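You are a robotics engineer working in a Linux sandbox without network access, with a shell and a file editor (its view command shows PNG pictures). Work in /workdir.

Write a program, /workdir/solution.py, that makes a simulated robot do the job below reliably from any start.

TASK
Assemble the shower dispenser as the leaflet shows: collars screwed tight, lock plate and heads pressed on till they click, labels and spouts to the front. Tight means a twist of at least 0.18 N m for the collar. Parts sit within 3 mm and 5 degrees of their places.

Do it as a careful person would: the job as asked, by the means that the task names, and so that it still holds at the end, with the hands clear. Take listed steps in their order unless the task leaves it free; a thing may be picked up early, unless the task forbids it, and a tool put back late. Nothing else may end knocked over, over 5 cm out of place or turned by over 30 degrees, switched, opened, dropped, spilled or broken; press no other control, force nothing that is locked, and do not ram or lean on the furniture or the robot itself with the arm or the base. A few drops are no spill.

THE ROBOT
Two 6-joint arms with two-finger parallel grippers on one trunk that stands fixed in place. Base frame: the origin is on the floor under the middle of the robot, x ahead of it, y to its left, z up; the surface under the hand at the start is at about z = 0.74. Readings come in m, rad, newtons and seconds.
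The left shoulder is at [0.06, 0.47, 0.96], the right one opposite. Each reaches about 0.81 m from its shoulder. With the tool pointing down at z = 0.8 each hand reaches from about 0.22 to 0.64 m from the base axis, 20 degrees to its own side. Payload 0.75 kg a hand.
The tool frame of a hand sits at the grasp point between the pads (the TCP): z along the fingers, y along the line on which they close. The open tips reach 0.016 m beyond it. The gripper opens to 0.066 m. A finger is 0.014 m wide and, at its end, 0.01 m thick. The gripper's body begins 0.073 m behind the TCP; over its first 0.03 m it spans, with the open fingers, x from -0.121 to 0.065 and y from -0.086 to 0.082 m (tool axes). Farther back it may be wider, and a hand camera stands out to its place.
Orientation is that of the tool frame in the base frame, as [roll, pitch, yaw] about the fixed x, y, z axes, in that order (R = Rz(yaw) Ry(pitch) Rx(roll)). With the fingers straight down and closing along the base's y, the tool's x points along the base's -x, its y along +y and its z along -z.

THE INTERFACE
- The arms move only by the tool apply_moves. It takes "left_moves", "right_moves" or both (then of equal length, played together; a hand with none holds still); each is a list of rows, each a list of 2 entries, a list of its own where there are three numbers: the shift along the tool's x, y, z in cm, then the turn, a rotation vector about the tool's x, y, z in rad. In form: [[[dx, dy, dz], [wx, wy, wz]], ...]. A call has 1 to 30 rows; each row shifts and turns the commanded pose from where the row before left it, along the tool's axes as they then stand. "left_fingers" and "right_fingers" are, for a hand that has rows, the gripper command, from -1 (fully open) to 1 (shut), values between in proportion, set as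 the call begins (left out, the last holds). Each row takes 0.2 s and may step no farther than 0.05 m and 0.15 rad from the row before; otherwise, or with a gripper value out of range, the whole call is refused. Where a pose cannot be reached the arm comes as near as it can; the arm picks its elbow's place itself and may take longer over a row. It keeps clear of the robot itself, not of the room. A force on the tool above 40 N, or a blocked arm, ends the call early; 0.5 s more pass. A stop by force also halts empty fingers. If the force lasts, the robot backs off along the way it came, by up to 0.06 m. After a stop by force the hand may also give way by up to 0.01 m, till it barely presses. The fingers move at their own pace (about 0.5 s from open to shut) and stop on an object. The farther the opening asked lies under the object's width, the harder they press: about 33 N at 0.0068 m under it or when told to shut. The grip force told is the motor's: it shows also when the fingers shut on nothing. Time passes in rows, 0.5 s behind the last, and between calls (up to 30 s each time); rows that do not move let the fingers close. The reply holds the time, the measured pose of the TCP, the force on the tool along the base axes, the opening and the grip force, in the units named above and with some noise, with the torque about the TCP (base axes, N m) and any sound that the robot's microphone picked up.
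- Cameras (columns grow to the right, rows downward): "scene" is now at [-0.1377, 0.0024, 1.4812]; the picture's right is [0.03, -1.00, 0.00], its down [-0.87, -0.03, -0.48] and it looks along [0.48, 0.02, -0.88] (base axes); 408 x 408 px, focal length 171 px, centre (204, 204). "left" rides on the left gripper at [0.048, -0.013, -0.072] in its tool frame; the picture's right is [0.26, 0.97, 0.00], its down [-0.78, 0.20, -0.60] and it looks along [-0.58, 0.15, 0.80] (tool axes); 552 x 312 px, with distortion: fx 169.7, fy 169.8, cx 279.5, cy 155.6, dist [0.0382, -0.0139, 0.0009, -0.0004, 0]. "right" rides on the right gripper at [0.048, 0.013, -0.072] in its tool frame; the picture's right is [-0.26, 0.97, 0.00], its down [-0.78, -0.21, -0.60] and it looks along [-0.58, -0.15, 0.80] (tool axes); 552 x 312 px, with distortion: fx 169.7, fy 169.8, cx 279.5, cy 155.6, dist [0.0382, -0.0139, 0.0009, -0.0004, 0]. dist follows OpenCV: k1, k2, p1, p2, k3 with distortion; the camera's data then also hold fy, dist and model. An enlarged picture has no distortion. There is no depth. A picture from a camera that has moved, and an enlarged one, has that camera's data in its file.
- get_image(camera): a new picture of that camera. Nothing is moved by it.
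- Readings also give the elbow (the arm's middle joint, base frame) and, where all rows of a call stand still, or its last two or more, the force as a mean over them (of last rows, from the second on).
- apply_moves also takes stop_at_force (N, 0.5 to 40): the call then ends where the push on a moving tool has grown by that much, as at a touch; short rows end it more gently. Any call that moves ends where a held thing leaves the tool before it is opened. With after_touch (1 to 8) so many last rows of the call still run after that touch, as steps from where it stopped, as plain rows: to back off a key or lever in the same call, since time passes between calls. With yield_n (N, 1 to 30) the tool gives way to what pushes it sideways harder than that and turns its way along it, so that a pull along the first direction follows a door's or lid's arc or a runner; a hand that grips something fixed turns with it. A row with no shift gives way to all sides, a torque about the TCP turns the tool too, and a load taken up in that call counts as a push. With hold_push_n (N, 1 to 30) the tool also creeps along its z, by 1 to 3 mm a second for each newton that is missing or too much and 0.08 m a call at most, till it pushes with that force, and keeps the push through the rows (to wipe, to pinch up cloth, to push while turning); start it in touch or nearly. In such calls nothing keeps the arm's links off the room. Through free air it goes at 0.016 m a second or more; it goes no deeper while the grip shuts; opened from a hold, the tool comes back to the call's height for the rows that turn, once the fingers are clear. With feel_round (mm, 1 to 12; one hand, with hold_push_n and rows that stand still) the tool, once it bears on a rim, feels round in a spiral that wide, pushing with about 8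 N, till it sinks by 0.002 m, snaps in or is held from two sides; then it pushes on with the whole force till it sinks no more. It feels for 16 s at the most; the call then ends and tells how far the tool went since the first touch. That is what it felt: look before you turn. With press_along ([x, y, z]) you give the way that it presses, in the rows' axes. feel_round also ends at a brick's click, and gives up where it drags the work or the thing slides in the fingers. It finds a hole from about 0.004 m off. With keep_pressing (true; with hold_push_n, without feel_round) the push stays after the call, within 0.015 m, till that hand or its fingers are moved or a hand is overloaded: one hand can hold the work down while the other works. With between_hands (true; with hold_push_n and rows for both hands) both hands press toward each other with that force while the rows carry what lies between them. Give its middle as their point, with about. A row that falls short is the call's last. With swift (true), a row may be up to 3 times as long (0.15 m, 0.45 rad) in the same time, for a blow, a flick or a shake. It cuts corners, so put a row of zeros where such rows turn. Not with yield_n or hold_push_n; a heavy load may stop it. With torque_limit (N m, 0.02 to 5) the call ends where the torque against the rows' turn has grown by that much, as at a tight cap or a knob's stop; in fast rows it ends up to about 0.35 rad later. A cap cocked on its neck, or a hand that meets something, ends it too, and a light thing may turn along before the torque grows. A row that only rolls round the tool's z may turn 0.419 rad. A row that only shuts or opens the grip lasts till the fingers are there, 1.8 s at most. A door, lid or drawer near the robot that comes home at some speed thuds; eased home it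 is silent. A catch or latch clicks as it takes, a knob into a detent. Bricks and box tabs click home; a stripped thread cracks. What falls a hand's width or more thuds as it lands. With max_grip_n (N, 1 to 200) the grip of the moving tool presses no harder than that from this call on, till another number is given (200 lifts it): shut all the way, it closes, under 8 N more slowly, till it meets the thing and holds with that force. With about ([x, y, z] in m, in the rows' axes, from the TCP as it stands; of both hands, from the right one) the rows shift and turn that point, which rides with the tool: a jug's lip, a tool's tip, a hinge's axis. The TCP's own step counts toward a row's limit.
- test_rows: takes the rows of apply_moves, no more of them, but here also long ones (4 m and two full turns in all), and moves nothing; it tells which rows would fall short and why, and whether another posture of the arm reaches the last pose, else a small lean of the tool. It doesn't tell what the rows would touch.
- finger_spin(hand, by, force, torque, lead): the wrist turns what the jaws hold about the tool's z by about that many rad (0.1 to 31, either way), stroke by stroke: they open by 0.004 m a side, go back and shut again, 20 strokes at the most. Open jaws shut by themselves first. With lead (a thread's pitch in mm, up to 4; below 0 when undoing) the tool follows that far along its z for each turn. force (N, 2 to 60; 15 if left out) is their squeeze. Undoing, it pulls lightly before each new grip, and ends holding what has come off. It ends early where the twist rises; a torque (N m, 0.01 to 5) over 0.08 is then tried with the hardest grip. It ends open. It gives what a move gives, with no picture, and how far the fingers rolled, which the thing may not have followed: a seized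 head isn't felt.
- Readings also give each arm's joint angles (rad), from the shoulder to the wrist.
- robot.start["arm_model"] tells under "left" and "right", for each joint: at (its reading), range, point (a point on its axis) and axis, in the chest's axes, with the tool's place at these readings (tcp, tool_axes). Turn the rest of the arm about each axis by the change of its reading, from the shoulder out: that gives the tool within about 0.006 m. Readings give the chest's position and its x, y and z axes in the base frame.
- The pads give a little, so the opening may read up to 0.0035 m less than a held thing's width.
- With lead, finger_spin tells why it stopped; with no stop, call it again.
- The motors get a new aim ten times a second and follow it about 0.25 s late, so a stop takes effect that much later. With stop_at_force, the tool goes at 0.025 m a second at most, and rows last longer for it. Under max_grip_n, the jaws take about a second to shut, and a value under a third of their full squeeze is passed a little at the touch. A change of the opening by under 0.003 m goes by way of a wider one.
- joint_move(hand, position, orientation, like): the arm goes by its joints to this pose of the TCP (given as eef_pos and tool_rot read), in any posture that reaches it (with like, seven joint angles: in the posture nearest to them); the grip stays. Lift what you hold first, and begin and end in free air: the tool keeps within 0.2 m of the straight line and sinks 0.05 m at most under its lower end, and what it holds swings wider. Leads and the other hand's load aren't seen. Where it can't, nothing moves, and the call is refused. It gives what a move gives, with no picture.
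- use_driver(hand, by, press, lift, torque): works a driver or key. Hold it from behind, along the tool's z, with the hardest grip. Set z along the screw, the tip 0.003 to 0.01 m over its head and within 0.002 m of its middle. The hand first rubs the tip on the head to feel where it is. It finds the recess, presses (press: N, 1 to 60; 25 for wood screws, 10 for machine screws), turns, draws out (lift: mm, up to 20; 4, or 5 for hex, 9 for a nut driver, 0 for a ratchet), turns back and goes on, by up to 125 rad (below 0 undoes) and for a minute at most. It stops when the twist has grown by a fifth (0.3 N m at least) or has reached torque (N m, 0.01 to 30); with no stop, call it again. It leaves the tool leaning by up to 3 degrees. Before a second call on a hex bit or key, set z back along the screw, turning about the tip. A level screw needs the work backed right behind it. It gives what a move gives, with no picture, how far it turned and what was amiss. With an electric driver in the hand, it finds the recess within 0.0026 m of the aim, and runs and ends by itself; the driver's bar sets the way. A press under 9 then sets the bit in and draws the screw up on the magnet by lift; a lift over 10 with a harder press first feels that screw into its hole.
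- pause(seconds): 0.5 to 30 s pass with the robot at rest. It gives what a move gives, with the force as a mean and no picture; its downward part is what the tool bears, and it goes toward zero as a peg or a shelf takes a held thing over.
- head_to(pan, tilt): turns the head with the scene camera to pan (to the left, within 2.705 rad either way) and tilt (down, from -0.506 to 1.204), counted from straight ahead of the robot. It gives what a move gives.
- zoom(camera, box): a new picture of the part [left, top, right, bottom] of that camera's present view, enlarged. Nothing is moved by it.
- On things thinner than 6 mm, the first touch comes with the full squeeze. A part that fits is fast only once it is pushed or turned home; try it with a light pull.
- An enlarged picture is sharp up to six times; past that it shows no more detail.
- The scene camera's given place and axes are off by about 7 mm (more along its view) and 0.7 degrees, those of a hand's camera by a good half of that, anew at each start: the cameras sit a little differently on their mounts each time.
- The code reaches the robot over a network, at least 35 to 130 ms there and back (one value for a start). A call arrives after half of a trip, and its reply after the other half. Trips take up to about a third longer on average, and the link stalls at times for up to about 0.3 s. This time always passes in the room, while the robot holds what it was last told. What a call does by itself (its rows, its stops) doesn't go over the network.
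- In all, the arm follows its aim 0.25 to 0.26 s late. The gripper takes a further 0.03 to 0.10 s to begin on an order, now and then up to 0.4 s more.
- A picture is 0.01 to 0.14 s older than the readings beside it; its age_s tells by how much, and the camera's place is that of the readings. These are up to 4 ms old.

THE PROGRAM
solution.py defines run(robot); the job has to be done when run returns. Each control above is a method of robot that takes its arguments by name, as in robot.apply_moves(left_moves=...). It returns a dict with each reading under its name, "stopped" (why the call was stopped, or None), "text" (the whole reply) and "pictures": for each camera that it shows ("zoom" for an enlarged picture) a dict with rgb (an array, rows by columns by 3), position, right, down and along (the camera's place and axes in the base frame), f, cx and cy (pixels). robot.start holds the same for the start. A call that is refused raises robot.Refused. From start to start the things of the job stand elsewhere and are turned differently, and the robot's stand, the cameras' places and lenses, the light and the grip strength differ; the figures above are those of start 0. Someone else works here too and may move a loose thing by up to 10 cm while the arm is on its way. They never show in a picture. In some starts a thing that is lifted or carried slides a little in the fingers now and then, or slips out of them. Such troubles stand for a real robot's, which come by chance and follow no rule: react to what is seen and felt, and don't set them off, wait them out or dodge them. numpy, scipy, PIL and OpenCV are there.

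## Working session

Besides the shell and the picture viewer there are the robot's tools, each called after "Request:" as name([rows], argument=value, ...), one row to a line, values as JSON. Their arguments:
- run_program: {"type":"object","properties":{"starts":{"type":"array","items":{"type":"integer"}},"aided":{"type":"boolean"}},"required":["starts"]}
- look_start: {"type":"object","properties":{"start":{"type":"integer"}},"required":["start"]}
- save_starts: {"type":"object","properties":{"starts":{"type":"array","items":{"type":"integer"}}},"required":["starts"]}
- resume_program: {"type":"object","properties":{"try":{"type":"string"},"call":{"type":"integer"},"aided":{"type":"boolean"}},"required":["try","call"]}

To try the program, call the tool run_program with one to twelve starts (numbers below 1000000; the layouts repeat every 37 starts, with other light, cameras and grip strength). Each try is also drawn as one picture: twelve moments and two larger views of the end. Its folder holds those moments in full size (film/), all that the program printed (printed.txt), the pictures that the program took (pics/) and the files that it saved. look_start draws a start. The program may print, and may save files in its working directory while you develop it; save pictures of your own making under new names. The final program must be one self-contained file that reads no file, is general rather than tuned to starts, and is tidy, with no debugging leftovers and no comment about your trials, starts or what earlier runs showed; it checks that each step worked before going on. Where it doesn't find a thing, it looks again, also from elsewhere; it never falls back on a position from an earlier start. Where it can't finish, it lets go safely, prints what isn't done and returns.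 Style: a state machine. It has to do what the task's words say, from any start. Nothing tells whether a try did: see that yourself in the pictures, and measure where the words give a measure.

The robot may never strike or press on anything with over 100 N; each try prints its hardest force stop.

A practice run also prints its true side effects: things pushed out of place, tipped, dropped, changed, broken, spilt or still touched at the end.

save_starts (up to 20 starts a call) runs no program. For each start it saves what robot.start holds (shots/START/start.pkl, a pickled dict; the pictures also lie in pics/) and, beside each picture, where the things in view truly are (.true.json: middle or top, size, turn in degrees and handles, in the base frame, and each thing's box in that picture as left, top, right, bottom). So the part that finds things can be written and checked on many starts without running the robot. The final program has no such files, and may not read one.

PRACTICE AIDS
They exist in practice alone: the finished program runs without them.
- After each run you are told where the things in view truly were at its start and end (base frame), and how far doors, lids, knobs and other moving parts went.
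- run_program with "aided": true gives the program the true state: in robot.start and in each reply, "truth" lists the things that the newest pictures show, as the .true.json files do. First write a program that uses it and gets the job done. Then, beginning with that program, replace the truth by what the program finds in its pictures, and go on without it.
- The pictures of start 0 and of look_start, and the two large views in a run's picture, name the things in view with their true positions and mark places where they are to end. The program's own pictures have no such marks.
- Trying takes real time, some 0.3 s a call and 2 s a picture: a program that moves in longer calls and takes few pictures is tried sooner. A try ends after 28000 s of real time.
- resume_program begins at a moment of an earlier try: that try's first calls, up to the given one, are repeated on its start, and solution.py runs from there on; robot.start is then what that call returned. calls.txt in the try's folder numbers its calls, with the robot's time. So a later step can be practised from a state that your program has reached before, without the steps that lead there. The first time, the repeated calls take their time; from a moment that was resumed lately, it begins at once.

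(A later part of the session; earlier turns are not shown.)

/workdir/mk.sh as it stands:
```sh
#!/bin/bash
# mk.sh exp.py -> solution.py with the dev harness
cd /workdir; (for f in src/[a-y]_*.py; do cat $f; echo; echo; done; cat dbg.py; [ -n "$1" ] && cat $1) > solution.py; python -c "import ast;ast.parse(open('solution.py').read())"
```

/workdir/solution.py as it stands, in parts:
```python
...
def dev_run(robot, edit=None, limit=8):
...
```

```bash
cd /workdir; cat src/h_plan.py
```

```text
# ---------------------------------------------------------------- where there is room for a hand, and ways to get there


def hand_points():
    """Points on the gripper's skin (mm), each with the way it moves as the fingers open."""
    rows = []
    for z, side in product((16, 9, 1, -9, -21, -34, -53, -73), (-1, 1)):
        half, thick = (np.interp(z, (-75, -34, 16), sizes) for sizes in ((30, 16.7, 6.5), (50, 22, 8)))
        rows += [(x, side * y, z, side) for x, y in ((-half, 1), (half, 1), (-half, thick), (0, thick), (half, thick))]
    bulk = [*product((-38, -13, 13, 38), np.linspace(-86, 86, 9), (-73,)),
            *product((-38, 38), np.linspace(-86, 86, 5), (-100, -125)), *product((0,), (-86, 86), (-100, -125)),
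            *product((45, 65), (-30, 0, 30), (-65, -90)), *product((-62, -83, -104, -125), (-22, 22), (-92,)),
            *product((-125,), (-22, 22), (-120, -148, -175)), *(around(45, (-150, -185, -220, -245), 8) / MM)]
    table = np.array(rows + [(*point, 0) for point in bulk])
    return table[:, :3] * MM, table[:, 3]


HAND_POINTS, HAND_SIDES = hand_points()
NEVER = 1e3


def tightness(gaps, least, ample):
    """Nothing where the smallest gap is ample (mm), 1 where it is the least allowed, and beyond that NEVER."""
    lack = (ample - gaps.min(-1) / MM) / (ample - least)
    return np.where(lack > 1, NEVER, np.maximum(lack, 0) ** 2)


class Room:
    """The solids that stand in the way."""

    def __init__(self, bodies):
        self.solids = []
        for body in bodies:
            pose, pad = body.pose, 0 if getattr(body, 'sure', True) else 5 * MM
            for solid in body.shape.solids:
                corners, normals = carry(pose, solid.corners), solid.planes[:, :3] @ pose[:3, :3].T
                if corners[:, 2].max() > 1 * MM:
                    planes = np.c_[normals, solid.planes[:, 3] - normals @ pose[:3, 3] - pad].astype(np.float32)
                    self.solids.append((corners.min(0), corners.max(0), planes))

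    def gaps(self, P, most=35 * MM, dip=0.0):
        """How far each point is from the solids and from the ground, which counts as lower by the dip."""
        flat = np.ascontiguousarray(P.reshape(-1, 3).T, np.float32)
        gaps = np.minimum(flat[2] - ground(flat.T) + dip, most)
        for low, high, planes in self.solids:
            near = np.flatnonzero((flat[1] > low[1] - most) & (flat[1] < high[1] + most) & (flat[2] < high[2] + most))
            near = near[np.abs(flat[0, near] - (low[0] + high[0]) / 2) < (high[0] - low[0]) / 2 + most]
            gaps[near] = np.minimum(gaps[near], (planes[:, :3] @ flat[:, near] + planes[:, 3:]).max(0))
        return gaps.reshape(P.shape[:-1])

    def hand_gaps(self, arm, tools, q, widths):
        """The gaps at the fingers, and at the rest of the hand and the forearm."""
        finger = HAND_SIDES != 0
        local = HAND_POINTS[finger] + np.multiply.outer(np.multiply.outer(widths, HAND_SIDES[finger] / 2), Y)
        elbow, wrist = np.moveaxis(carry(arm.mount, forward(q)[1][:, 2:4]), 1, 0)
        forearm = elbow[:, None] + np.linspace(0, 1, 7)[:, None] * (wrist - elbow)[:, None]
        return (self.gaps(carry(tools, local), dip=8 * MM),
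                np.c_[self.gaps(carry(tools, HAND_POINTS[~finger])), self.gaps(forearm, 80 * MM) - 45 * MM])

    def strain(self, arm, tools, widths):
        """What speaks against each of many poses of the tool: its reach, its tilt and how close things are."""
        shape, tools = tools.shape[:-2], tools.reshape(-1, 4, 4)
        widths = np.broadcast_to(widths, shape).ravel()
        costs, tilt = np.full(len(tools), NEVER), np.pi - lean(tools)
        hopeful = np.flatnonzero((tilt < 100 * DEG) & (backward(inv(arm.mount) @ tools)[1] > -0.2))
        for chunk in np.array_split(hopeful, len(hopeful) // 3000 + 1):
            q, play = arm.posture(tools[chunk], 1)
            chunk, q, play = chunk[play > 0.1], q[play > 0.1], play[play > 0.1]
            fingers, bulk = self.hand_gaps(arm, tools[chunk], q, widths[chunk])
            costs[chunk] = (np.maximum((0.5 - play) / 0.35, 0) ** 2 + (tilt[chunk] / (55 * DEG)) ** 2
                            + 1.5 * tightness(fingers, 1.5, 9) + 1.5 * tightness(bulk, 6, 28))
        return costs.reshape(shape)

    def route(self, arm, goal, load=None):
        """Postures that lead to a goal posture over all that is in the way, or None."""
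        def raised(q, height, pull):
            pose = arm.pose(q)
            inward = unit((arm.mount[:3, 3] - pose[:3, 3]) * (1, 1, 0))
            q, play = arm.posture(frame(p=max(height - pose[2, 3], 0) * Z + pull * inward) @ pose, 1)
            return q if play > 0.02 else None

        def gaps_along(path):
            tools = arm.pose(path)
            parts = list(self.hand_gaps(arm, tools, path, np.full(len(path), arm.width)))
            if load is not None:
                parts.append(self.gaps(carry(tools @ load.local, load.kind.skin)))
            return np.min([part.min(1) for part in parts], 0)

        best, least = None, NEVER
        ends = gaps_along(np.array([arm.q, goal]))
        for height, pull in product((0, 0.12, 0.16, 0.2, 0.24, 0.29, 0.35, 0.42), (0, 0.04, 0.1)):
            vias = [raised(q, height, pull) for q in (arm.q, goal)]
            if any(via is None for via in vias):
                continue
            knots, path = [arm.q, *vias, goal], []
            for a, b in zip(knots, knots[1:]):
                n = int(np.abs(b - a) @ vec(0.6, 0.6, 0.45, 0.2, 0.25, 0.12) / 0.015) + 1
                path.append(a + (b - a) * np.arange(1, n + 1)[:, None] / n)
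            path = np.vstack(path)
            gaps, place = gaps_along(path), arm.pose(path)[:, :3, 3]
            aside = [length(place[:, :2] - place[k, :2]) + 0.1 * np.abs(place[:, 2] - place[k, 2]) for k in (0, -1)]
            aside[0] += 0.1 * np.abs(path - arm.q)[:, 3:].max(1)
            aside[1] += 0.1 * np.abs(path - goal)[:, 3:].max(1)
            wanted = np.minimum(np.minimum(ends[0] + 0.5 * aside[0], ends[1] + 0.5 * aside[1]), 30 * MM)
            cost = 0.02 * len(path) + 2 * pull + 400 * max(0, (wanted - gaps).max())
            if gaps.min() > min(*ends, 8 * MM) - 2 * MM and cost < least:
                best, least = path, cost
        return best


# ---------------------------------------------------------------- grasps, and moves from grasp to release


class Grasps:
    """The ways to hold a kind of part, and how far behind them the hand starts (mm). A part that looks the same
    after a turn has twins of each."""

    def __init__(self, twins, back):
        self.twins, self.back = spin(Z, np.arange(twins) * 2 * np.pi / twins), back * MM
        self.taken, self.held = np.zeros((2, 0, 4, 4))
        self.widths, self.openings, self.costs = np.zeros((3, 0))

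    def add(self, width, yaws, point, tilts, depth, cost, skews=((0, 0),), rights=False):
        """Pinches of a width (mm) for each turn about the part's z, at a point in the turned axes, for each tilt about
        the closing line; the point lies at a depth beyond the TCP. A skew turns the closing line about x and z, and
        the part either stays so or rights itself between the pads."""
        for yaw, tilt, (about_x, about_z) in product(yaws, tilts, skews):
            pinch, skew = spin(Z, yaw * DEG) @ shift(*vec(*point) * MM), vec(about_x, 0, about_z) * DEG
            tool = frame(DOWN) @ spin(Y, tilt * DEG) @ shift(z=-depth * MM)
            taken = pinch @ frame(turn(skew)) @ tool
            self.taken, self.held = np.vstack([self.taken, [taken]]), np.vstack([self.held, [pinch @ tool if rights else taken]])
            self.widths, self.costs = np.r_[self.widths, width * MM], np.r_[self.costs, cost + 5 * length(skew)]
        self.openings = np.minimum(self.widths + 17 * MM, OPEN)


def fan(most, step):
    return np.arange(-most, most + 1, step)


def list_grasps():
    quarters = (0, 90, 180, 270)
    grasps = BOTTLE.grasps = Grasps(1, 60)
    grasps.add(50, quarters, (0, 0, 70), fan(90, 10), 0, 0)
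    grasps.add(50, quarters, (0, 0, 48), fan(110, 10), 3, 0.5)
    grasps.add(23.8, range(0, 360, 45), (0, 0, 102), fan(60, 20), 7, 1.4)
    for side, level in product((-1, 1), (16, 36, 58, 78)):
        grasps.add(50, quarters, (14 * side, 0, level), side * np.arange(84, 133, 6), 8, 1.5, list(product(fan(12, 12), repeat=2)), True)
    grasps = PUMP.grasps = Grasps(24, 45)
    grasps.add(12, (0,), (0, 0, 13), fan(90, 10), 8, 0)
    grasps = COLLAR.grasps = Grasps(24, 45)
    grasps.add(32, (0,), (0, 0, 11), (0,), 8, 0)
    grasps.add(32, (0,), (0, 0, 11), fan(90, 10), 8, 0.4)
    grasps = PLATE.grasps = Grasps(2, 45)
    for place in (-96, -64, -32, 0, 32, 64, 96):
        grasps.add(46, (90,), (place, 0, 2.5), fan(50, 10), 10, abs(place) / 80)
        grasps.add(46, (90,), (place, 0, 2.5), fan(50, 5), 9, 1.5 + abs(place) / 80, ((-9, 0), (9, 0)))
    grasps = HEAD.grasps = Grasps(1, 45)
    grasps.add(24, (0, 180), (0, 0, 15), fan(70, 10), 7, 0)
    grasps.add(24, (-40, -20, 20, 40, 140, 160, 200, 220), (0, 0, 15), fan(40, 10), 7, 0.3)
    for side in (-1, 1):
        grasps.add(52, (90 * side,), (0, 14 * side, 16), fan(90, 10), 8, 1.5)


list_grasps()


def ways_out(room, arm, tools, openings, back):
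    """For poses of the tool, the best of three shifts that take the open fingers off a part, along the fingers or
    more upward, and its cost."""
    y, z = tools[:, :3, 1], tools[:, :3, 2]
    costs, shifts = np.full(len(tools), NEVER), -back * z
    for share in (0, 0.5, 1):
        k = np.flatnonzero(costs > 3)
        way = back * unit(share * unit(Z - y[k] * y[k, 2:]) - (1 - share) * z[k])
        cost = share + np.max([room.strain(arm, frame(p=part * way) @ tools[k], openings[k]) for part in (0.3, 0.6, 1)], 0)
        turned = backward(inv(arm.mount) @ frame(p=way) @ tools[k])[0] - backward(inv(arm.mount) @ tools[k])[0]
        better = (cost < costs[k]) & (np.abs(turned).max(-1, initial=0) < 1.0)
        costs[k[better]], shifts[k[better]] = cost[better], way[better]
    return costs, shifts


def holding(room, arm, kind, poses, rises, ways):
    """For each pose of a part and each of some ways (grasp, width, opening) to hold it: the cost of coming to it or
    leaving it, open-handed and, laden, through some heights above it; and the twin that makes it least."""
    tools = poses[:, None, None] @ kind.grasps.twins[:, None] @ ways[0]
    widths, openings = (np.broadcast_to(way, tools.shape[:-2]) for way in ways[1:])
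    costs = room.strain(arm, tools, openings)
    for rise in rises:
        live = costs < NEVER
        costs[live] = np.maximum(costs[live], room.strain(arm, shift(z=rise) @ tools[live], widths[live]))
    live = costs < NEVER
    costs[live] = np.maximum(costs[live], ways_out(room, arm, tools[live], openings[live], kind.grasps.back)[0])
    return costs.min(1), costs.argmin(1)


class Spot:
    """A place to set a part down on the way."""

    on, rest, stations = None, 3 * MM, np.array([(25, 0)]) * MM

    def __init__(self, pose):
        self.pose = pose


class Move:
    """One part taken by one arm with one grasp to its seat, or to a spot where it is taken afresh."""

    def __init__(self, cost, arm, thing, seat, grasp, taken, placed):
        grasps = thing.kind.grasps
        self.cost, self.arm, self.thing, self.seat = cost, arm, thing, seat
        self.grasp, self.turn = grasps.twins[taken] @ grasps.taken[grasp], grasps.twins[placed] @ inv(grasps.twins[taken])
        self.righting = inv(grasps.held[grasp]) @ grasps.taken[grasp]
        self.width, self.opening = grasps.widths[grasp], grasps.openings[grasp]
        self.alike = length(offset(grasps.taken, grasps.taken[grasp]) * vec(20, 20, 20, 1, 1, 1)) < 0.4
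        self.failures, self.outward = 0, Z

    def blame(self):
        """Makes this arm, and grasps like this one, less likely to be chosen for the part again."""
        self.failures += 1
        self.thing.mishaps[self.arm] = self.thing.mishaps.get(self.arm, 0) + 0.3 + 0.7 * self.alike

    def taking(self, short=0.0):
        """The tool's pose at the grip, or short of it by so much."""
        return frame(p=short * self.outward) @ self.thing.pose @ self.grasp

    def find_way_out(self, world, tool):
        room, back = Room(world.bodies(but=self.thing)), self.thing.kind.grasps.back
        self.outward = ways_out(room, self.arm, tool[None], vec(self.opening), back)[1][0] / back

    def placing(self, height):
        return shift(z=height) @ self.seat.pose @ self.turn @ inv(self.thing.local)


def rise_from(room, thing):
    """How far a part has to be lifted straight up to come free."""
    rises = np.arange(20, 111, 10) * MM
    free = room.gaps(carry(shift(z=rises) @ thing.pose, thing.kind.skin)).min(1) > 2 * MM
    return rises[free.argmax()] + 10 * MM


def resting_places(world, room, kind, count):
    """Poses in which a part can be set down, at roomy spots of the board: by turns near to both arms and to one."""
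    spots = np.array([(x, y, 0) for x in range(-60, 171, 10) for y in range(-340, 341, 10)]) * MM
    space = room.gaps(spots[:, None] + np.outer((5, 30, 60, 90), Z) * MM, 60 * MM + kind.radius / 2, 1.0).min(1)
    reaches = np.sort([length((spots - arm.mount[:3, 3])[:, :2]) for arm in world.arms], 0)
    space[(space < 30 * MM) | (spots[:, 0] < BOARD[0] * MM + min(kind.radius, 50 * MM) - 5 * MM)] = -1
    chosen = []
    for k in range(count):
        chosen.append(spots[(space - 0.4 * np.maximum(reaches[k % 2] - 0.48, 0)).argmax()])
        space[length(spots - chosen[-1]) < 50 * MM] = -1
    poses = frame(p=np.array(chosen))[:, None, None] @ spin(Z, np.arange(0, 360, 20) * DEG)[:, None] @ kind.stands
    poses = kind.grounded((poses @ shift(*-kind.middle)).reshape(-1, 4, 4))
    return poses[room.gaps(carry(poses, kind.skin), dip=1.0).min(1) > 12 * MM]


def spot_for(world, move):
    """The handiest spot for a part as it is held."""
    room, tool = Room(world.bodies(but=move.thing)), inv(move.thing.local)
    poses = resting_places(world, room, move.thing.kind, 12)
    costs = sum(room.strain(move.arm, shift(z=height) @ poses @ tool, move.opening) for height in (Spot.rest, 25 * MM, 50 * MM))
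    if costs.min(initial=NEVER) >= NEVER:
        raise Trouble('no spot to set the %s down' % move.thing.name)
    return Spot(poses[costs.argmin()])


class Options:
    """The moves that are open for one part: what it costs each arm to take it with each of the promising grasps."""

    def __init__(self, world, thing):
        self.world, self.thing, self.kind, self.room = world, thing, thing.kind, Room(world.bodies(but=thing))
        grasps = self.kind.grasps
        taking, twins = self.costs(thing.pose[None], [rise_from(self.room, thing)], (grasps.taken, grasps.widths, grasps.openings))
        taking += grasps.costs + [[thing.mishaps.get(arm, 0) + 0 * grasps.costs] for arm in world.arms]
        self.which = np.union1d(np.flatnonzero(grasps.costs < 1.45), np.argsort(taking.min((0, 1)))[:40])
        self.taking, self.twins = taking[..., self.which], twins[..., self.which]
        self.ways = grasps.held[self.which], grasps.widths[self.which], grasps.openings[self.which]

    def costs(self, poses, rises, ways):
        """Costs and twins by arm, pose and grasp."""
        return map(np.array, zip(*[holding(self.room, arm, self.kind, poses, rises, ways) for arm in self.world.arms]))

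    def landing(self, seat):
        return self.costs((shift(z=seat.rest) @ seat.pose)[None], [3 * MM, seat.stations[0, 0] - seat.rest], self.ways)

    def cheapest(self, costs, turns, seat_at):
        a, s, g = np.unravel_index(costs.argmin(), costs.shape)
        return Move(costs[a, s, g], self.world.arms[a], self.thing, seat_at(s), self.which[g], self.twins[a, 0, g], turns[a, s, g])

    def direct(self, seat):
        placing, turns = self.landing(seat)
        return self.cheapest(self.taking + placing + NEVER * (not self.thing.labelled()), turns, lambda _: seat)

    def staged(self, seat):
        """The first of the cheapest two or three moves that take the part to a seat by way of free spots."""
        stages = resting_places(self.world, self.room, self.kind, 6)
        if not len(stages) or self.taking.min() >= NEVER:
            return self.direct(seat)
        staying, turns = self.costs(shift(z=Spot.rest) @ stages, [30 * MM], self.ways)
        onward = next(self.landing(seat))
        for _ in range(2):
            left = (staying + onward + self.kind.grasps.costs[self.which]).min((0, 2))[:, None] + 2.5
            onward = np.minimum(onward, (staying + left).min(1, keepdims=True))
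        return self.cheapest(self.taking + staying + left, turns, lambda s: Spot(stages[s]))


def best_move(world, things, seats):
    """Shares the parts out to the seats so that all the moves are easy, and gives the easiest of them, or None."""
    options = {thing: Options(world, thing) for thing in things}
    moves = {(thing, seat): options[thing].direct(seat) for thing in things for seat in seats if seat.takes(thing)}
    shares = [list(zip(things, order)) for order in permutations(seats, len(things))]
    share = min((share for share in shares if all(pair in moves for pair in share)),
                key=lambda share: sum(min(moves[pair].cost, 7) for pair in share))
    choices = [moves[pair] for pair in share]
    for thing, seat in share:
        if min(move.cost for move in choices) > 5.5:
            choices.append(options[thing].staged(seat))
    move = min(choices, key=lambda move: move.cost)
    return move if move.cost < NEVER else None


def viewpoint(world, points, sides=(), shun=()):
    """An arm and a pose of its tool from which its camera sees the points well: if given, from one of some sides,
    and not from near some places."""
    room, middle, options = Room(world.bodies()), points.mean(0), []
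    blockers = [body for body in world.bodies() if body.shape.outside(carry(inv(body.pose), middle)) > 3 * MM]
    for arm in world.arms:
        n = 2000
        turns = spin(Z, RANDOM.uniform(-np.pi, np.pi, n)) @ frame(turn(RANDOM.normal(0, (0.12, 0.3, 0), (n, 3))) @ DOWN)
        tools = frame(p=middle) @ turns @ shift(RANDOM.uniform(0.03, 0.16, n), 0, -RANDOM.uniform(0.08, 0.22, n))
        eyes = (tools @ arm.camera.local)[:, :3, 3]
        sight = eyes - middle
        costs = room.strain(arm, tools, OPEN) + 4 * length(sight) + 0.2 * np.abs(arm.posture(tools, 1)[0] - arm.q).sum(1)
        costs += 0.8 * any(not other.parked for other in world.arms if other is not arm)
        if len(sides):
            costs += 10 * np.maximum(0.65 - (unit(sight) @ np.transpose(sides)).max(1), 0)
        for eye in shun:
            costs += 3 * np.exp(-(length(eyes - eye) / 0.08) ** 2)
        for k in np.argsort(costs)[:25]:
            if costs[k] < NEVER:
                hidden = np.mean(ranges(blockers, eyes[k], unit(points - eyes[k])) < length(points - eyes[k]))
                fingers = room.hand_gaps(arm, tools[k][None], arm.posture(tools[k][None])[0], vec(OPEN))[0]
                options.append((costs[k] + 6 * hidden + tightness(fingers[0], 12, 30), arm, tools[k]))
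    cost, arm, tool = min(options, key=lambda option: option[0], default=(NEVER, None, None))
    return (arm, tool) if cost < NEVER else (None, None)
```

```bash
cd /workdir; cat src/i_skills.py src/j_job.py
```

```text
# ---------------------------------------------------------------- what the hands do


def load_of(world, arm):
    return next((thing for thing in world.things if thing.parent is arm.tool), None)


def travel(world, arm, q, width=None):
    """Takes the tool, and what it holds, over all that is in the way to a posture."""
    load = load_of(world, arm)
    path = Room(world.bodies(but=load)).route(arm, q, load)
    if path is None:
        raise Trouble('no free way for the %s hand' % arm.side)
    if not arm.follow(path[(len(path) - 1) % 2::2], width):
        raise Trouble('the %s arm was stopped on its way' % arm.side)


def park(world, arms):
    for arm in arms:
        if not arm.parked:
            travel(world, arm, arm.parking)


def bring(world, arm, goal, width=None):
    """Travels to a pose of the tool with the other arm out of the way. An arm that has not yet been seen
    against the board goes by way of a look at the bracket."""
    park(world, [other for other in world.arms if other is not arm])
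    if not len(arm.drift.postures):
        get_bearings(world, arm)
    q, play = arm.posture(goal)
    if play < 0:
        raise Trouble('out of reach of the %s hand' % arm.side)
    travel(world, arm, q, width)


def get_bearings(world, arm):
    tilt, yaw, x, y, z = ((0, 50, 0.07, 0.12, 0.23), (0, 20, 0.12, 0.2, 0.25), (-15, 70, 0.03, 0.16, 0.22))[arm.attempts % 3]
    arm.attempts += 1
    goal = frame(turn(-arm.sign * yaw * DEG * Z) @ DOWN, (x, arm.sign * y, z)) @ spin(Y, tilt * DEG)
    for _ in range(30):
        if arm.posture(goal)[1] < 0.3:
            goal = frame(p=0.01 * unit((arm.mount[:3, 3] - goal[:3, 3]) * (1, 1, 0))) @ goal
    travel(world, arm, arm.posture(goal)[0], OPEN)
    if not (arm.calibrated or world.calibrate(arm)):
        raise Trouble('the %s camera does not make out the fingers' % arm.side)
    world.look(arm)


def examine(world, arm, thing):
    """Looks at a loose part; where it is not as expected, seeks it close by. Tells whether it has stayed put."""
    before = thing.pose
    views = world.look(arm, [thing])
    if thing.credit < GOOD:
        world.find(thing, views, thing.kind.centre(before), 0.13, (thing.credit, thing.local))
        if thing.found and apart(thing.kind, thing.pose, before) > 4 * MM:
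            world.look(arm, [thing])
    thing.found = thing.sure = thing.credit > FAIR
    if not thing.found:
        world.phantoms.append(thing.kind.centre(before))
    return thing.found and apart(thing.kind, thing.pose, before) < 8 * MM


def take(world, move):
    """Goes to a part, grips it and lifts it free. Tells whether the part was still where the move expected it."""
    arm, thing, back = move.arm, move.thing, move.thing.kind.grasps.back
    move.find_way_out(world, move.taking())
    bring(world, arm, move.taking(back), move.opening)
    if not examine(world, arm, thing):
        return False
    arm.settle(move.taking(back), across=2 * MM, height=5 * MM, angle=1.5 * DEG)
    arm.glide(move.taking(14 * MM))
    if not examine(world, arm, thing):
        arm.glide(frame(p=(back - 14 * MM) * move.outward) @ arm.pose())
        return False
    arm.settle(move.taking(14 * MM), height=4 * MM)
    arm.glide(move.taking())
    arm.settle(move.taking(), across=1.2 * MM, tries=4)
    if not arm.grip(move.width):
        raise Trouble('the %s did not come into the fingers' % thing.name)
    thing.attach(arm.tool)
    thing.local = move.righting @ thing.local
    thing.local = shift(y=-(thing.local @ move.grasp @ inv(move.righting))[1, 3]) @ thing.local
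    skew = lean(move.righting) / DEG
    thing.doubt = spread(1.5 + skew / 4, 0.7 + skew / 4, 1.5 + skew / 4, 1.5 + skew / 4, 2.5 + skew / 4, 1.5 + skew / 4)
    lift(world, arm, thing)
    return True


def lift(world, arm, thing):
    arm.glide(shift(z=rise_from(Room(world.bodies(but=thing)), thing)) @ arm.pose())


def watch(world, move, points=None):
    """Looks at the held part, and at the part that it is to go on."""
    return world.look(move.arm, [move.thing] + [move.seat.on] * isinstance(move.seat.on, Thing), points)


def aim(world, move, station, aside=np.zeros(3)):
    """Holds the part at a station over its seat, looking and correcting till it is centred."""
    arm, thing, seat = move.arm, move.thing, move.seat
    height, level = seat.stations[station]
    across, angle = (0.6 * MM, min(0.8 * DEG, 0.8 * MM / thing.kind.bounds[1, 1])) if station else (1.5 * MM, 1.2 * DEG)
    for _ in range(4):
        shown = around(thing.kind.bounds[1, 0] / MM, (level / MM,), 4) if station else thing.kind.hull
        watch(world, move, np.vstack([carry(thing.pose, shown), seat.pose[:3, 3] + (level + height - 8 * MM) * Z]))
        goal, point = frame(p=aside) @ move.placing(height), carry(thing.local, (0, 0, level))
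        away, askew = arm.miss(goal, point)
        if length(away[:2]) < across and length(askew) < 1.2 * angle:
            return
        if arm.settle(goal, point, 0.8 * across, 2 * MM, angle) and length(away[:2]) < 3 * across and length(askew) < 2 * DEG:
            return
    if length(arm.miss(goal, point)[0][:2]) > 3 * MM:
        raise Trouble('the %s cannot be brought over its place' % thing.name)


def deliver(world, move):
    bring(world, move.arm, move.placing(move.seat.stations[0, 0]))
    for station, (height, _) in enumerate(move.seat.stations):
        if station:
            move.arm.glide(move.placing(height))
        aim(world, move, station)


def sink(move, aside=np.zeros(3)):
    """Lowers the part in short steps till it rests or is caught. Gives how far above its seat it has stayed."""
    arm, rest = move.arm, move.seat.rest
    beyond = 0 if move.thing.kind is PLATE else 4 * MM
    height, stalls = -arm.miss(move.placing(0))[0][2], 0
    while stalls < 2 and height > rest - beyond + 1.5 * MM:
        goal = max(height - (8 if height > rest + 12 * MM else 6) * MM - 2 * MM * stalls, rest - beyond)
        arm.glide(frame(p=aside) @ move.placing(goal), touch=True)
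        height, before = -arm.miss(move.placing(0))[0][2], height
        stalls = (2 if height < rest + 2 * MM else stalls + 1) if before - height < 0.5 * (before - goal) else 0
    return height


def insert(world, move):
    """Lowers the part into its seat; where it catches on the way, lifts it, aims afresh and tries again."""
    arm, thing, seat = move.arm, move.thing, move.seat
    aside = np.zeros(3)
    for attempt in range(5):
        if sink(move, aside) < seat.rest + 5 * MM:
            watch(world, move)
            if seat.misfit(thing)[1] < seat.rest + 4 * MM:
                return
        aside = min(attempt, 2) * 0.5 * MM * vec(np.cos(2.4 * attempt), np.sin(2.4 * attempt), 0)
        arm.glide(move.placing(seat.stations[1, 0]))
        aim(world, move, 1, aside)
    raise Trouble('the %s does not go into its place' % thing.name)


def let_go(world, move):
    arm, thing = move.arm, move.thing
    thing.attach(None)
    thing.doubt = spread(1, 1, 1.5, 1, 1, 1)
    arm.open(move.opening)
    move.find_way_out(world, arm.pose())
    arm.glide(frame(p=thing.kind.grasps.back * move.outward) @ arm.pose())


def withdraw(world, arm):
    """After a mishap: takes a hand out from among the parts, with its load if it still has one."""
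    load = load_of(world, arm)
    if load and arm.width < 4 * MM:
        load.attach(None)
        load.found = load.sure = False
        arm.held_width, load = 0.0, None
    if load:
        load.doubt = SLID
        lift(world, arm, load)
    else:
        if arm.shut and arm.width > 2 * MM:
            arm.open(arm.width + 14 * MM)
        room, tool = Room(world.bodies()), arm.pose()
        if room.hand_gaps(arm, tool[None], arm.q[None], vec(arm.width))[0].min() < 15 * MM:
            arm.glide(frame(p=45 * MM * unit(Z - tool[:3, 1] * tool[2, 1])) @ tool)


# ---------------------------------------------------------------- pressing a part home

MOST_FORCE = 32


def fingertips(thing, yaws, tilts):
    """Poses of the tool that have the tips of the fingers on top of a part."""
    top = frame(p=carry(thing.pose, thing.kind.bounds[1] * Z)) @ spin(Z, heading(thing.pose) + yaws)
    return top @ frame(DOWN) @ spin(Y, tilts) @ shift(z=-16 * MM)


def press_home(world, seat):
    """Presses on the top of the plate or a head with the fingertips. Tells whether it clicked."""
    thing, room = seat.part, Room(world.bodies(but=seat.part))
    width, step = (52 * MM, 180) if thing.kind is PLATE else (6 * MM, 30)
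    turns = np.array(list(product(range(0, 360, step), fan(30, 10)))) * DEG
    tools = fingertips(thing, *turns.T)
    costs = np.array([room.strain(arm, tools, width) + room.strain(arm, shift(z=50 * MM) @ tools, width) for arm in world.arms])
    a, k = np.unravel_index((costs + 2 * np.abs(turns[:, 1])).argmin(), costs.shape)
    arm = world.arms[a]
    bring(world, arm, shift(z=50 * MM) @ fingertips(thing, *turns[k]), width)
    for height, lower in ((50, 8), (8, -1)):
        world.look(arm, [thing])
        arm.settle(shift(z=height * MM) @ fingertips(thing, *turns[k]), (0, 0, 16 * MM), 1.5 * MM, 3 * MM)
        arm.glide(shift(z=lower * MM) @ fingertips(thing, *turns[k]), touch=lower < 0)
    clicked = arm.press(MOST_FORCE)
    thing.doubt = spread(0.5, 0.5, 2, 1, 1, 0.5)
    arm.glide(shift(z=45 * MM) @ arm.pose())
    world.look(arm, [thing])
    return clicked


# ---------------------------------------------------------------- screwing a collar tight

PITCH = 3.2 * MM
TIGHT = 0.3
COLLAR_OPENING = 45 * MM


def collar_grasp(collar, angles, tilt):
    return frame(p=collar.pose[:3, 3] + 11 * MM * Z) @ spin(Z, angles) @ frame(DOWN) @ spin(Y, tilt) @ shift(z=-8 * MM)


def plan_stroke(world, collar, at_hand):
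    """The arm, the tool's tilt and its first and last angle about the collar that make the longest clockwise turn."""
    room, angles, options = Room(world.bodies(but=collar)), -np.arange(0, 720, 6) * DEG, []
    for arm, tilt in product(world.arms, vec(0, 6, -6, 12, -12, 20, -20, 30, -30) * DEG):
        tools = collar_grasp(collar, angles, tilt)
        q, play = arm.posture(tools)
        free = (room.strain(arm, tools, COLLAR_OPENING) < NEVER) & (play > 0.17)
        breaks = np.flatnonzero(np.r_[True, ~(free[1:] & free[:-1]) | (np.abs(np.diff(q, axis=0)).max(1) > 0.25), True])
        k = np.diff(breaks).argmax()
        first, last = angles[breaks[k]], angles[breaks[k + 1] - 1]
        ease = min(np.median(play[breaks[k]:breaks[k + 1]]), 0.5)
        options.append((first - last - 6 * abs(tilt) + 4 * ease + 0.3 * (arm is at_hand), arm, tilt, first, last))
    _, arm, tilt, first, last = max(options, key=lambda option: option[0])
    if first - last < 0.6:
        raise Trouble('no hand can turn the collar')
    return arm, tilt, first, last


def screw(arm, collar, tilt, first, angles, push=4 * MM, **options):
    """Takes the tool round the collar's axis through some angles, following the thread with a light push."""
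    tools = shift(z=(angles - first) * PITCH / (2 * np.pi) - push) @ collar_grasp(collar, angles, tilt)
    return arm.follow(arm.posture(tools)[0], touch=True, wait=3, **options)


def stroke(arm, seat, tilt, first, last, idle):
    """Turns the held collar: briskly while it is well above its seat, by little steps where its twist rises. Tells
    whether it has come tight, and the angle reached. The twists felt while it ran free are added to idle."""
    collar, angle, near, strong = seat.part, first, 0, 0
    brisk = max(last, first - (seat.misfit(collar)[1] - 1.3 * MM) * 2 * np.pi / PITCH)
    while angle > last + 0.03:
        if near:
            angles, options = vec(angle - 0.03), {}
        elif angle > brisk + 0.2:
            angles, options = np.arange(angle - 0.13, brisk - 0.07, -0.13)[:24], {'torque_limit': 0.2}
        else:
            angles, options = np.arange(angle - 0.06, last - 0.04, -0.06)[:25], {'torque_limit': 0.12}
        free = screw(arm, collar, tilt, first, angles, **options)
        angle = angles[-1] if free else angle + wrap(heading(arm.pose()) - heading(collar_grasp(collar, angle, tilt)) + 1.5) - 1.5
        felt = arm.reply[arm.side + '_moment'][2]
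        twist = felt - np.clip(np.median(idle), 0, 0.2)
        strong = strong + 1 if twist > 0.22 else 0
        if (twist > TIGHT and strong > 1) or twist > 1.4 * TIGHT or strong > 5:
            return True, angle
        if free and not near and twist < 0.13:
            idle.append(felt)
        near = 4 if twist > 0.13 else max(near - 1, not free)
    return False, angle


def swing(arm, collar, tilt, start, end):
    """Takes the open fingers round the collar."""
    angles = np.linspace(start, end, int(abs(end - start) / 0.14) + 2)
    if not arm.follow(arm.posture(collar_grasp(collar, angles, tilt))[0]):
        raise Trouble('the %s hand was stopped beside the collar' % arm.side)


def tighten(world, seat, at_hand):
    """Screws the collar down stroke by stroke, with a look before each grip; where it binds above its seat, turns it
    back first. Tells whether it has come tight."""
    collar, bottle, idle = seat.part, seat.on, [0.06]
    arm, tilt, first, last = plan_stroke(world, collar, at_hand)
    bring(world, arm, collar_grasp(collar, first, tilt) @ shift(z=-40 * MM), COLLAR_OPENING)
    world.look(arm, [collar, bottle])
    arm.settle(collar_grasp(collar, first, tilt) @ shift(z=-40 * MM), across=2 * MM, height=4 * MM, angle=1.5 * DEG)
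    arm.glide(collar_grasp(collar, first, tilt))
    turned, tight = 0.0, False
    while not tight and turned < 4.5 * 2 * np.pi:
        world.look(arm, [collar, bottle])
        if not seat.holds(collar):
            break
        arm.settle(collar_grasp(collar, first, tilt), across=0.8 * MM)
        if not arm.grip(32 * MM):
            raise Trouble('the collar did not come into the fingers')
        height = arm.pose()[2, 3]
        tight, angle = stroke(arm, seat, tilt, first, last, idle)
        turned += first - angle
        collar.local = shift(z=arm.pose()[2, 3] - height) @ collar.local
        collar.doubt = spread(0.7, 0.7, 1.5, 1, 1, 1)
        arm.open(COLLAR_OPENING)
        if not tight:
            swing(arm, collar, tilt, angle, first)
    world.look(arm, [collar, bottle])
    if tight and seat.misfit(collar)[1] > 2.5 * MM:
        swing(arm, collar, tilt, angle, last)
        arm.grip(32 * MM)
        screw(arm, collar, tilt, last, np.arange(last, first, 0.1), 0.0)
        arm.open(COLLAR_OPENING)
        tight, collar.doubt = False, JOLTED
    arm.glide(arm.pose() @ shift(z=-35 * MM))
    return tight
# ---------------------------------------------------------------- the state machine

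MOST_TROUBLES = 30
HEAD_POSES = ((0, 0.9), (0.1, 1.05), (-0.1, 0.75))
PATCHES = np.array(list(product((-70, 90, 250), (-300, -100, 100, 300), (60,)))) * MM


class Job:
    """Each state is a method that does one step, checks it, and gives the next state."""

    def __init__(self, robot):
        self.robot, self.world = robot, World(robot)
        self.move = self.thing = self.seat = self.arm = None
        self.troubles = self.head_turns = 0
        self.ready = self.surveyed = False
        self.unsearched, self.searches = [], 0

    def run(self):
        state = self.prepare
        while state:
            try:
                state = state()
            except (Trouble, self.robot.Refused) as trouble:
                print('Trouble: %s.' % trouble)
                self.troubles += 1
                state = self.recover if self.troubles < MOST_TROUBLES else self.give_up

    def prepare(self):
        """Takes the hands out of the scene camera's way, and finds the board."""
        for arm in self.world.arms:
            if not arm.parked:
                arm.follow(np.linspace(arm.q, arm.parking, 12)[1:])
        pan, tilt = HEAD_POSES[self.head_turns % len(HEAD_POSES)]
        self.head_turns += 1
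        self.robot.head_to(pan=pan, tilt=tilt)
        self.ready = self.world.find_board()
        if not self.ready:
            raise Trouble('the board is not to be seen')
        self.world.find_leaflet()
        return self.survey

    def survey(self):
        park(self.world, self.world.arms)
        self.ready = self.surveyed = self.world.survey()
        if not self.ready:
            raise Trouble('the board has moved')
        return self.choose

    def choose(self):
        """Picks what to do next within the leaflet's first step that is not yet done."""
        world = self.world
        if self.move and self.move.thing.held:
            return self.carry
        self.move = None
        step = next((step for step in world.steps if not all(seat.done for seat in step)), None)
        if step is None:
            return self.finish
        for self.seat in step:
            if self.seat.part and not self.seat.done:
                return self.fasten
        parts = [thing for thing in world.things if not thing.seat and any(seat.takes(thing) for seat in step)]
        for self.thing in parts:
            if not self.thing.found:
                return self.search if self.surveyed else self.survey
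            if self.thing.credit < FAIR or world.seat_under(self.thing):
                return self.inspect
        known = [thing for thing in parts if thing.labelled() or len(thing.eyes) > 3]
        self.thing = min(parts, key=lambda thing: len(thing.eyes))
        if known:
            self.move = best_move(world, known, step)
        return self.take if self.move else self.inspect

    def search(self):
        """Looks for a missing part through a hand's camera, patch by patch outward from where it was last."""
        world, thing = self.world, self.thing
        if not self.unsearched:
            self.searches += 1
            if self.searches > 4:
                return self.give_up
            self.unsearched = sorted(PATCHES, key=lambda patch: -length(patch - thing.centre))
        middle = self.unsearched.pop()
        points = middle + CORNERS * vec(80, 100, 60) * MM
        arm, pose = viewpoint(world, points, shun=thing.eyes)
        if arm:
            bring(world, arm, pose)
            world.find(thing, world.look(arm, points=points * (1, 1, 0.3)), middle * (1, 1, 0), 0.17)
            thing.found, thing.sure = thing.credit > FAIR, False
            thing.eyes.append(arm.camera.pose[:3, 3])
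        if thing.found:
            self.unsearched, thing.eyes = [], []
            return self.inspect
        if self.unsearched:
            return self.search
        park(world, world.arms)
        return self.prepare

    def inspect(self):
        """Takes a close look at a part, from a new side; at a bottle, from one where its label may be."""
        world, thing = self.world, self.thing
        if len(thing.eyes) > 7:
            return self.give_up
        sides = [] if thing.labelled() else [(thing.pose @ spin(Z, k * np.pi / 2))[:3, :3] @ -X for k in np.flatnonzero(thing.faces >= 0)]
        arm, pose = viewpoint(world, carry(thing.pose, thing.kind.core), sides, thing.eyes)
        thing.eyes.append(thing.centre if arm is None else (pose @ arm.camera.local)[:3, 3])
        if arm is None:
            thing.found = self.surveyed = False
            return self.choose
        bring(world, arm, pose)
        self.arm = arm
        return self.check

    def check(self):
        """Looks at a part from where the hand is, and counts it as in a seat if it is."""
        world, thing = self.world, self.thing
        if not examine(world, self.arm, thing):
            self.surveyed = False
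        seat = thing.found and thing.labelled() and world.seat_under(thing)
        if seat:
            seat.fill(thing)
            seat.done |= thing.clicked and seat.holds(thing, fastened=True)
        elif self.move and isinstance(self.move.seat, Seat):
            raise Trouble('the %s has not stayed in its place' % thing.name)
        return self.choose

    def take(self):
        self.arm, self.thing, self.surveyed = self.move.arm, self.move.thing, False
        self.thing.clicked = False
        if take(self.world, self.move):
            self.thing.eyes = []
            return self.carry
        self.troubles += 0.3
        return self.choose if self.troubles < MOST_TROUBLES else self.give_up

    def carry(self):
        """Brings the held part over its seat, or over a free spot where that has failed again and again."""
        move = self.move
        if move.failures > 1:
            move.seat, move.turn = spot_for(self.world, move), np.eye(4)
        deliver(self.world, move)
        return self.put_in if isinstance(move.seat, Seat) else self.set_down

    def put_in(self):
        move, clicks = self.move, self.arm.clicks
        insert(self.world, move)
        if move.thing.kind is HEAD and self.arm.clicks == clicks:
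            self.arm.press(MOST_FORCE)
        move.thing.clicked = self.arm.clicks > clicks and move.thing.kind is HEAD
        let_go(self.world, move)
        return self.check

    def set_down(self):
        sink(self.move)
        let_go(self.world, self.move)
        return self.check

    def fasten(self):
        """Screws a collar tight, or presses the plate or a head home."""
        world, seat, thing = self.world, self.seat, self.seat.part
        fast = tighten(world, seat, self.arm) if thing.kind is COLLAR else press_home(world, seat)
        thing.clicked |= fast or (thing.kind is not COLLAR and seat.misfit(thing)[1] < 0.9 * MM)
        seat.done = thing.clicked and seat.holds(thing, fastened=True)
        if not seat.done:
            if not seat.holds(thing) or thing.credit < 0.3:
                seat.empty()
            raise Trouble('the %s is not fast' % seat.name)
        return self.choose

    def recover(self):
        if self.move:
            self.move.blame()
        for arm in self.world.arms:
            withdraw(self.world, arm)
        return self.survey if self.ready else self.prepare

    def finish(self):
        park(self.world, self.world.arms)
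        print('The dispenser is assembled.')

    def give_up(self):
        """Sets down what is held, takes the hands away and tells what is left to do."""
        world, move = self.world, self.move
        try:
            for arm in world.arms:
                withdraw(world, arm)
            if move and move.thing.held:
                move.seat, move.turn = spot_for(world, move), np.eye(4)
                bring(world, move.arm, move.placing(25 * MM))
                sink(move)
                let_go(world, move)
            park(world, world.arms)
        except (Trouble, self.robot.Refused) as trouble:
            print('Trouble: %s.' % trouble)
        print('Not done: %s.' % ', '.join(seat.name for seat in world.seats if not seat.done))


def run(robot):
    Job(robot).run()
```

```bash
cd /workdir; cp -r src bak/s3; cat > exp.py <<'E'
def run(robot):
    dev_run(robot, None, 8)
E
./mk.sh exp.py; wc solution.py
```

```text
  2454  15712 121701 solution.py
```

Request:
run_program(starts=[4,13,2,6], aided=true)

```text
start 4: the program ran to its end; ended at 2334 s after 1621 calls; force stops 8, the hardest at 42 N; side effects: shower head is still touched; shower head is still touched; shower lock is still touched; picture: runs/026_start4/film.png
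truly, at the start (base frame, m): shampoo bottle middle [0.37, 0.267, 0.803], turned 155.0 degrees; pump middle [0.465, 0.39, 0.816], turned -90.0 degrees; conditioner bottle middle [0.408, 0.424, 0.803], turned 109.0 degrees; pump middle [0.465, 0.33, 0.816], turned -90.0 degrees; body wash bottle middle [0.265, 0.452, 0.803], turned -136.0 degrees; pump middle [0.465, 0.27, 0.816], turned -90.0 degrees; collar middle [0.31, -0.102, 0.758], turned 122.0 degrees; pump head middle [0.441, -0.125, 0.772], turned -90.0 degrees; collar middle [0.29, -0.165, 0.758], turned -90.0 degrees; pump head middle [0.441, -0.185, 0.772], turned -90.0 degrees; collar middle [0.29, -0.225, 0.758], turned -90.0 degrees; pump head middle [0.441, -0.245, 0.772], turned -90.0 degrees; lock plate middle [0.46, 0.06, 0.766], turned -90.0 degrees; dispenser bracket middle [0.295, 0.09, 0.806], turned -90.0 degrees; dispenser parts board middle [0.365, 0.09, 0.792], turned -90.0 degrees; leaflet middle [0.675, 0.138, 0.873], turned -83.0 degrees
truly, at the end (base frame, m): shampoo bottle middle [0.302, 0.122, 0.811], turned -103.0 degrees; pump middle [0.422, 0.028, 0.829], turned -104.0 degrees; conditioner bottle middle [0.289, 0.059, 0.811], turned -103.0 degrees; pump middle [0.29, 0.059, 0.836], turned 31.0 degrees; body wash bottle middle [0.423, 0.027, 0.804], turned -88.0 degrees; pump middle [0.302, 0.122, 0.836], turned -92.0 degrees; collar middle [0.289, 0.059, 0.862], turned -132.0 degrees; pump head middle [0.408, 0.03, 0.888], turned -92.0 degrees; collar middle [0.423, 0.028, 0.855], turned 112.0 degrees; pump head middle [0.344, -0.138, 0.758], turned -89.0 degrees; collar middle [0.302, 0.122, 0.862], turned -28.0 degrees; lock plate middle [0.419, 0.087, 0.826], turned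 95.0 degrees; dispenser parts board middle [0.366, 0.09, 0.792], turned -90.0 degrees; dispenser bracket middle [0.289, 0.059, 0.806], turned -102.0 degrees; leaflet middle [0.675, 0.138, 0.873], turned -83.0 degrees
Trouble: the right camera does not show the board and the bracket where they were.
Trouble: the left camera does not show the board and the bracket where they were.
Trouble: the head does not go into its place.
Trouble: the head does not go into its place.
Trouble: the head does not go into its place.
Trouble: the head has not stayed in its place.
Trouble: the head has not stayed in its place.
Trouble: the head cannot be brought over its place.
Trouble: the left arm was stopped on its way.
Not done: head on the pump in the green bottle, head on the pump in the blue bottle, head on the pump in the orange bottle.

start 13: the program ran to its end; ended at 2094 s after 1202 calls; force stops 0; side effects: none; picture: runs/026_start13/film.png
truly, at the start (base frame, m): shampoo bottle middle [0.335, 0.146, 0.803], turned 17.0 degrees; conditioner bottle middle [0.479, 0.196, 0.803], turned -64.0 degrees; pump middle [0.565, 0.18, 0.816], turned -90.0 degrees; body wash bottle middle [0.47, 0.03, 0.803], turned 173.0 degrees; pump middle [0.565, 0.12, 0.816], turned -90.0 degrees; collar middle [0.401, -0.258, 0.758], turned 24.0 degrees; pump head middle [0.541, -0.275, 0.772], turned -90.0 degrees; collar middle [0.39, -0.315, 0.758], turned -90.0 degrees; pump head middle [0.541, -0.335, 0.772], turned -90.0 degrees; collar middle [0.39, -0.375, 0.758], turned -90.0 degrees; pump head middle [0.541, -0.395, 0.772], turned -90.0 degrees; lock plate middle [0.56, -0.09, 0.766], turned -90.0 degrees; yellow cloth middle [0.469, 0.465, 0.746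]; dispenser bracket middle [0.395, -0.06, 0.806], turned -90.0 degrees; dispenser parts board middle [0.465, -0.06, 0.792], turned -90.0 degrees
truly, at the end (base frame, m): shampoo bottle middle [0.405, 0.002, 0.811], turned -107.0 degrees; pump middle [0.372, -0.121, 0.836], turned -171.0 degrees; conditioner bottle middle [0.389, -0.06, 0.811], turned -106.0 degrees; pump middle [0.406, 0.002, 0.836], turned -126.0 degrees; body wash bottle middle [0.371, -0.121, 0.811], turned -106.0 degrees; pump middle [0.388, -0.06, 0.836], turned 180.0 degrees; collar middle [0.389, -0.06, 0.862], turned 101.0 degrees; pump head middle [0.389, -0.273, 0.76], turned 170.0 degrees; collar middle [0.371, -0.121, 0.862], turned -36.0 degrees; pump head middle [0.334, -0.347, 0.76], turned 51.0 degrees; collar middle [0.405, 0.002, 0.862], turned -80.0 degrees; pump head middle [0.542, -0.395, 0.772], turned -90.0 degrees; lock plate middle [0.388, -0.06, 0.854], turned -106.0 degrees
Trouble: the part has slipped in the right hand.
Trouble: the left camera does not show the board and the bracket where they were.
Trouble: the part has slipped in the left hand.
Trouble: the part has slipped in the left hand.
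Trouble: the head does not go into its place.
Trouble: the head does not go into its place.
Trouble: the head does not go into its place.
Trouble: the head does not go into its place.
Not done: head on the pump in the green bottle, head on the pump in the blue bottle, head on the pump in the orange bottle.

start 2: the program ran to its end; ended at 2230 s after 1360 calls; force stops 0; side effects: none; picture: runs/026_start2/film.png
truly, at the start (base frame, m): shampoo bottle middle [0.49, 0.471, 0.803], turned 96.0 degrees; pump middle [0.515, 0.39, 0.816], turned -90.0 degrees; conditioner bottle middle [0.261, 0.049, 0.803], turned -44.0 degrees; pump middle [0.515, 0.33, 0.816], turned -90.0 degrees; body wash bottle middle [0.628, 0.292, 0.765], turned -60.0 degrees; pump middle [0.515, 0.27, 0.816], turned -90.0 degrees; collar middle [0.34, -0.105, 0.758], turned -90.0 degrees; pump head middle [0.491, -0.125, 0.772], turned -90.0 degrees; collar middle [0.34, -0.165, 0.758], turned -90.0 degrees; pump head middle [0.491, -0.185, 0.772], turned -90.0 degrees; collar middle [0.34, -0.225, 0.758], turned -90.0 degrees; pump head middle [0.491, -0.245, 0.772], turned -90.0 degrees; lock plate middle [0.51, 0.06, 0.766], turned -90.0 degrees; dispenser bracket middle [0.345, 0.09, 0.806], turned -90.0 degrees; dispenser parts board middle [0.415, 0.09, 0.792], turned -90.0 degrees
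truly, at the end (base frame, m): shampoo bottle middle [0.335, 0.156, 0.811], turned -91.0 degrees; pump middle [0.336, 0.028, 0.836], turned 180.0 degrees; conditioner bottle middle [0.335, 0.092, 0.811], turned -91.0 degrees; pump middle [0.336, 0.091, 0.836], turned -103.0 degrees; body wash bottle middle [0.336, 0.028, 0.811], turned -90.0 degrees; pump middle [0.334, 0.156, 0.836], turned -168.0 degrees; collar middle [0.335, 0.092, 0.862], turned -3.0 degrees; pump head middle [0.492, -0.126, 0.772], turned -90.0 degrees; collar middle [0.336, 0.028, 0.862], turned 151.0 degrees; pump head middle [0.284, -0.164, 0.758], turned 29.0 degrees; collar middle [0.335, 0.156, 0.862], turned -173.0 degrees; pump head middle [0.368, -0.152, 0.758], turned 37.0 degrees; lock plate middle [0.335, 0.092, 0.854], turned -90.0 degrees; yellow cloth middle [0.419, 0.615, 0.746]
Trouble: the pump has not stayed in its place.
Trouble: the part has slipped in the left hand.
Trouble: the part has slipped in the left hand.
Trouble: the head does not go into its place.
Trouble: the head does not go into its place.
Trouble: the head does not go into its place.
Trouble: the head does not go into its place.
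Trouble: the head does not go into its place.
Not done: head on the pump in the green bottle, head on the pump in the blue bottle, head on the pump in the orange bottle.

start 6: the program ran to its end; ended at 1803 s after 753 calls; force stops 0; side effects: none; picture: runs/026_start6/film.png
truly, at the start (base frame, m): shampoo bottle middle [0.501, 0.301, 0.803], turned 142.0 degrees; pump middle [0.565, 0.39, 0.816], turned -90.0 degrees; conditioner bottle middle [0.479, -0.029, 0.803], turned 81.0 degrees; pump middle [0.565, 0.33, 0.816], turned -90.0 degrees; body wash bottle middle [0.668, 0.258, 0.777], turned -178.0 degrees; pump middle [0.565, 0.27, 0.816], turned -90.0 degrees; collar middle [0.378, -0.106, 0.758], turned -176.0 degrees; pump head middle [0.541, -0.125, 0.772], turned -90.0 degrees; collar middle [0.372, -0.163, 0.758], turned 120.0 degrees; pump head middle [0.541, -0.185, 0.772], turned -90.0 degrees; collar middle [0.39, -0.225, 0.758], turned -90.0 degrees; pump head middle [0.541, -0.245, 0.772], turned -90.0 degrees; lock plate middle [0.56, 0.06, 0.766], turned -90.0 degrees; dispenser bracket middle [0.395, 0.09, 0.806], turned -90.0 degrees; dispenser parts board middle [0.465, 0.09, 0.792], turned -90.0 degrees
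truly, at the end (base frame, m): shampoo bottle middle [0.481, 0.125, 0.811], turned -117.0 degrees; conditioner bottle middle [0.451, 0.068, 0.811], turned -117.0 degrees; body wash bottle middle [0.422, 0.011, 0.811], turned -119.0 degrees; pump head middle [0.542, -0.125, 0.772], turned -90.0 degrees; collar middle [0.372, -0.163, 0.758], turned 120.0 degrees; pump head middle [0.542, -0.185, 0.772], turned -90.0 degrees; collar middle [0.39, -0.225, 0.758], turned -90.0 degrees; pump head middle [0.542, -0.245, 0.772], turned -90.0 degrees; lock plate middle [0.56, 0.06, 0.766], turned -90.0 degrees
Trouble: the left camera does not show the board and the bracket where they were.
Trouble: the part has slipped in the left hand.
Trouble: the part has slipped in the left hand.
Trouble: the part has slipped in the left hand.
Trouble: the part has slipped in the left hand.
Not done: collar on the green bottle, collar on the blue bottle, lock plate, head on the pump in the green bottle, head on the pump in the blue bottle, head on the pump in the orange bottle.
```

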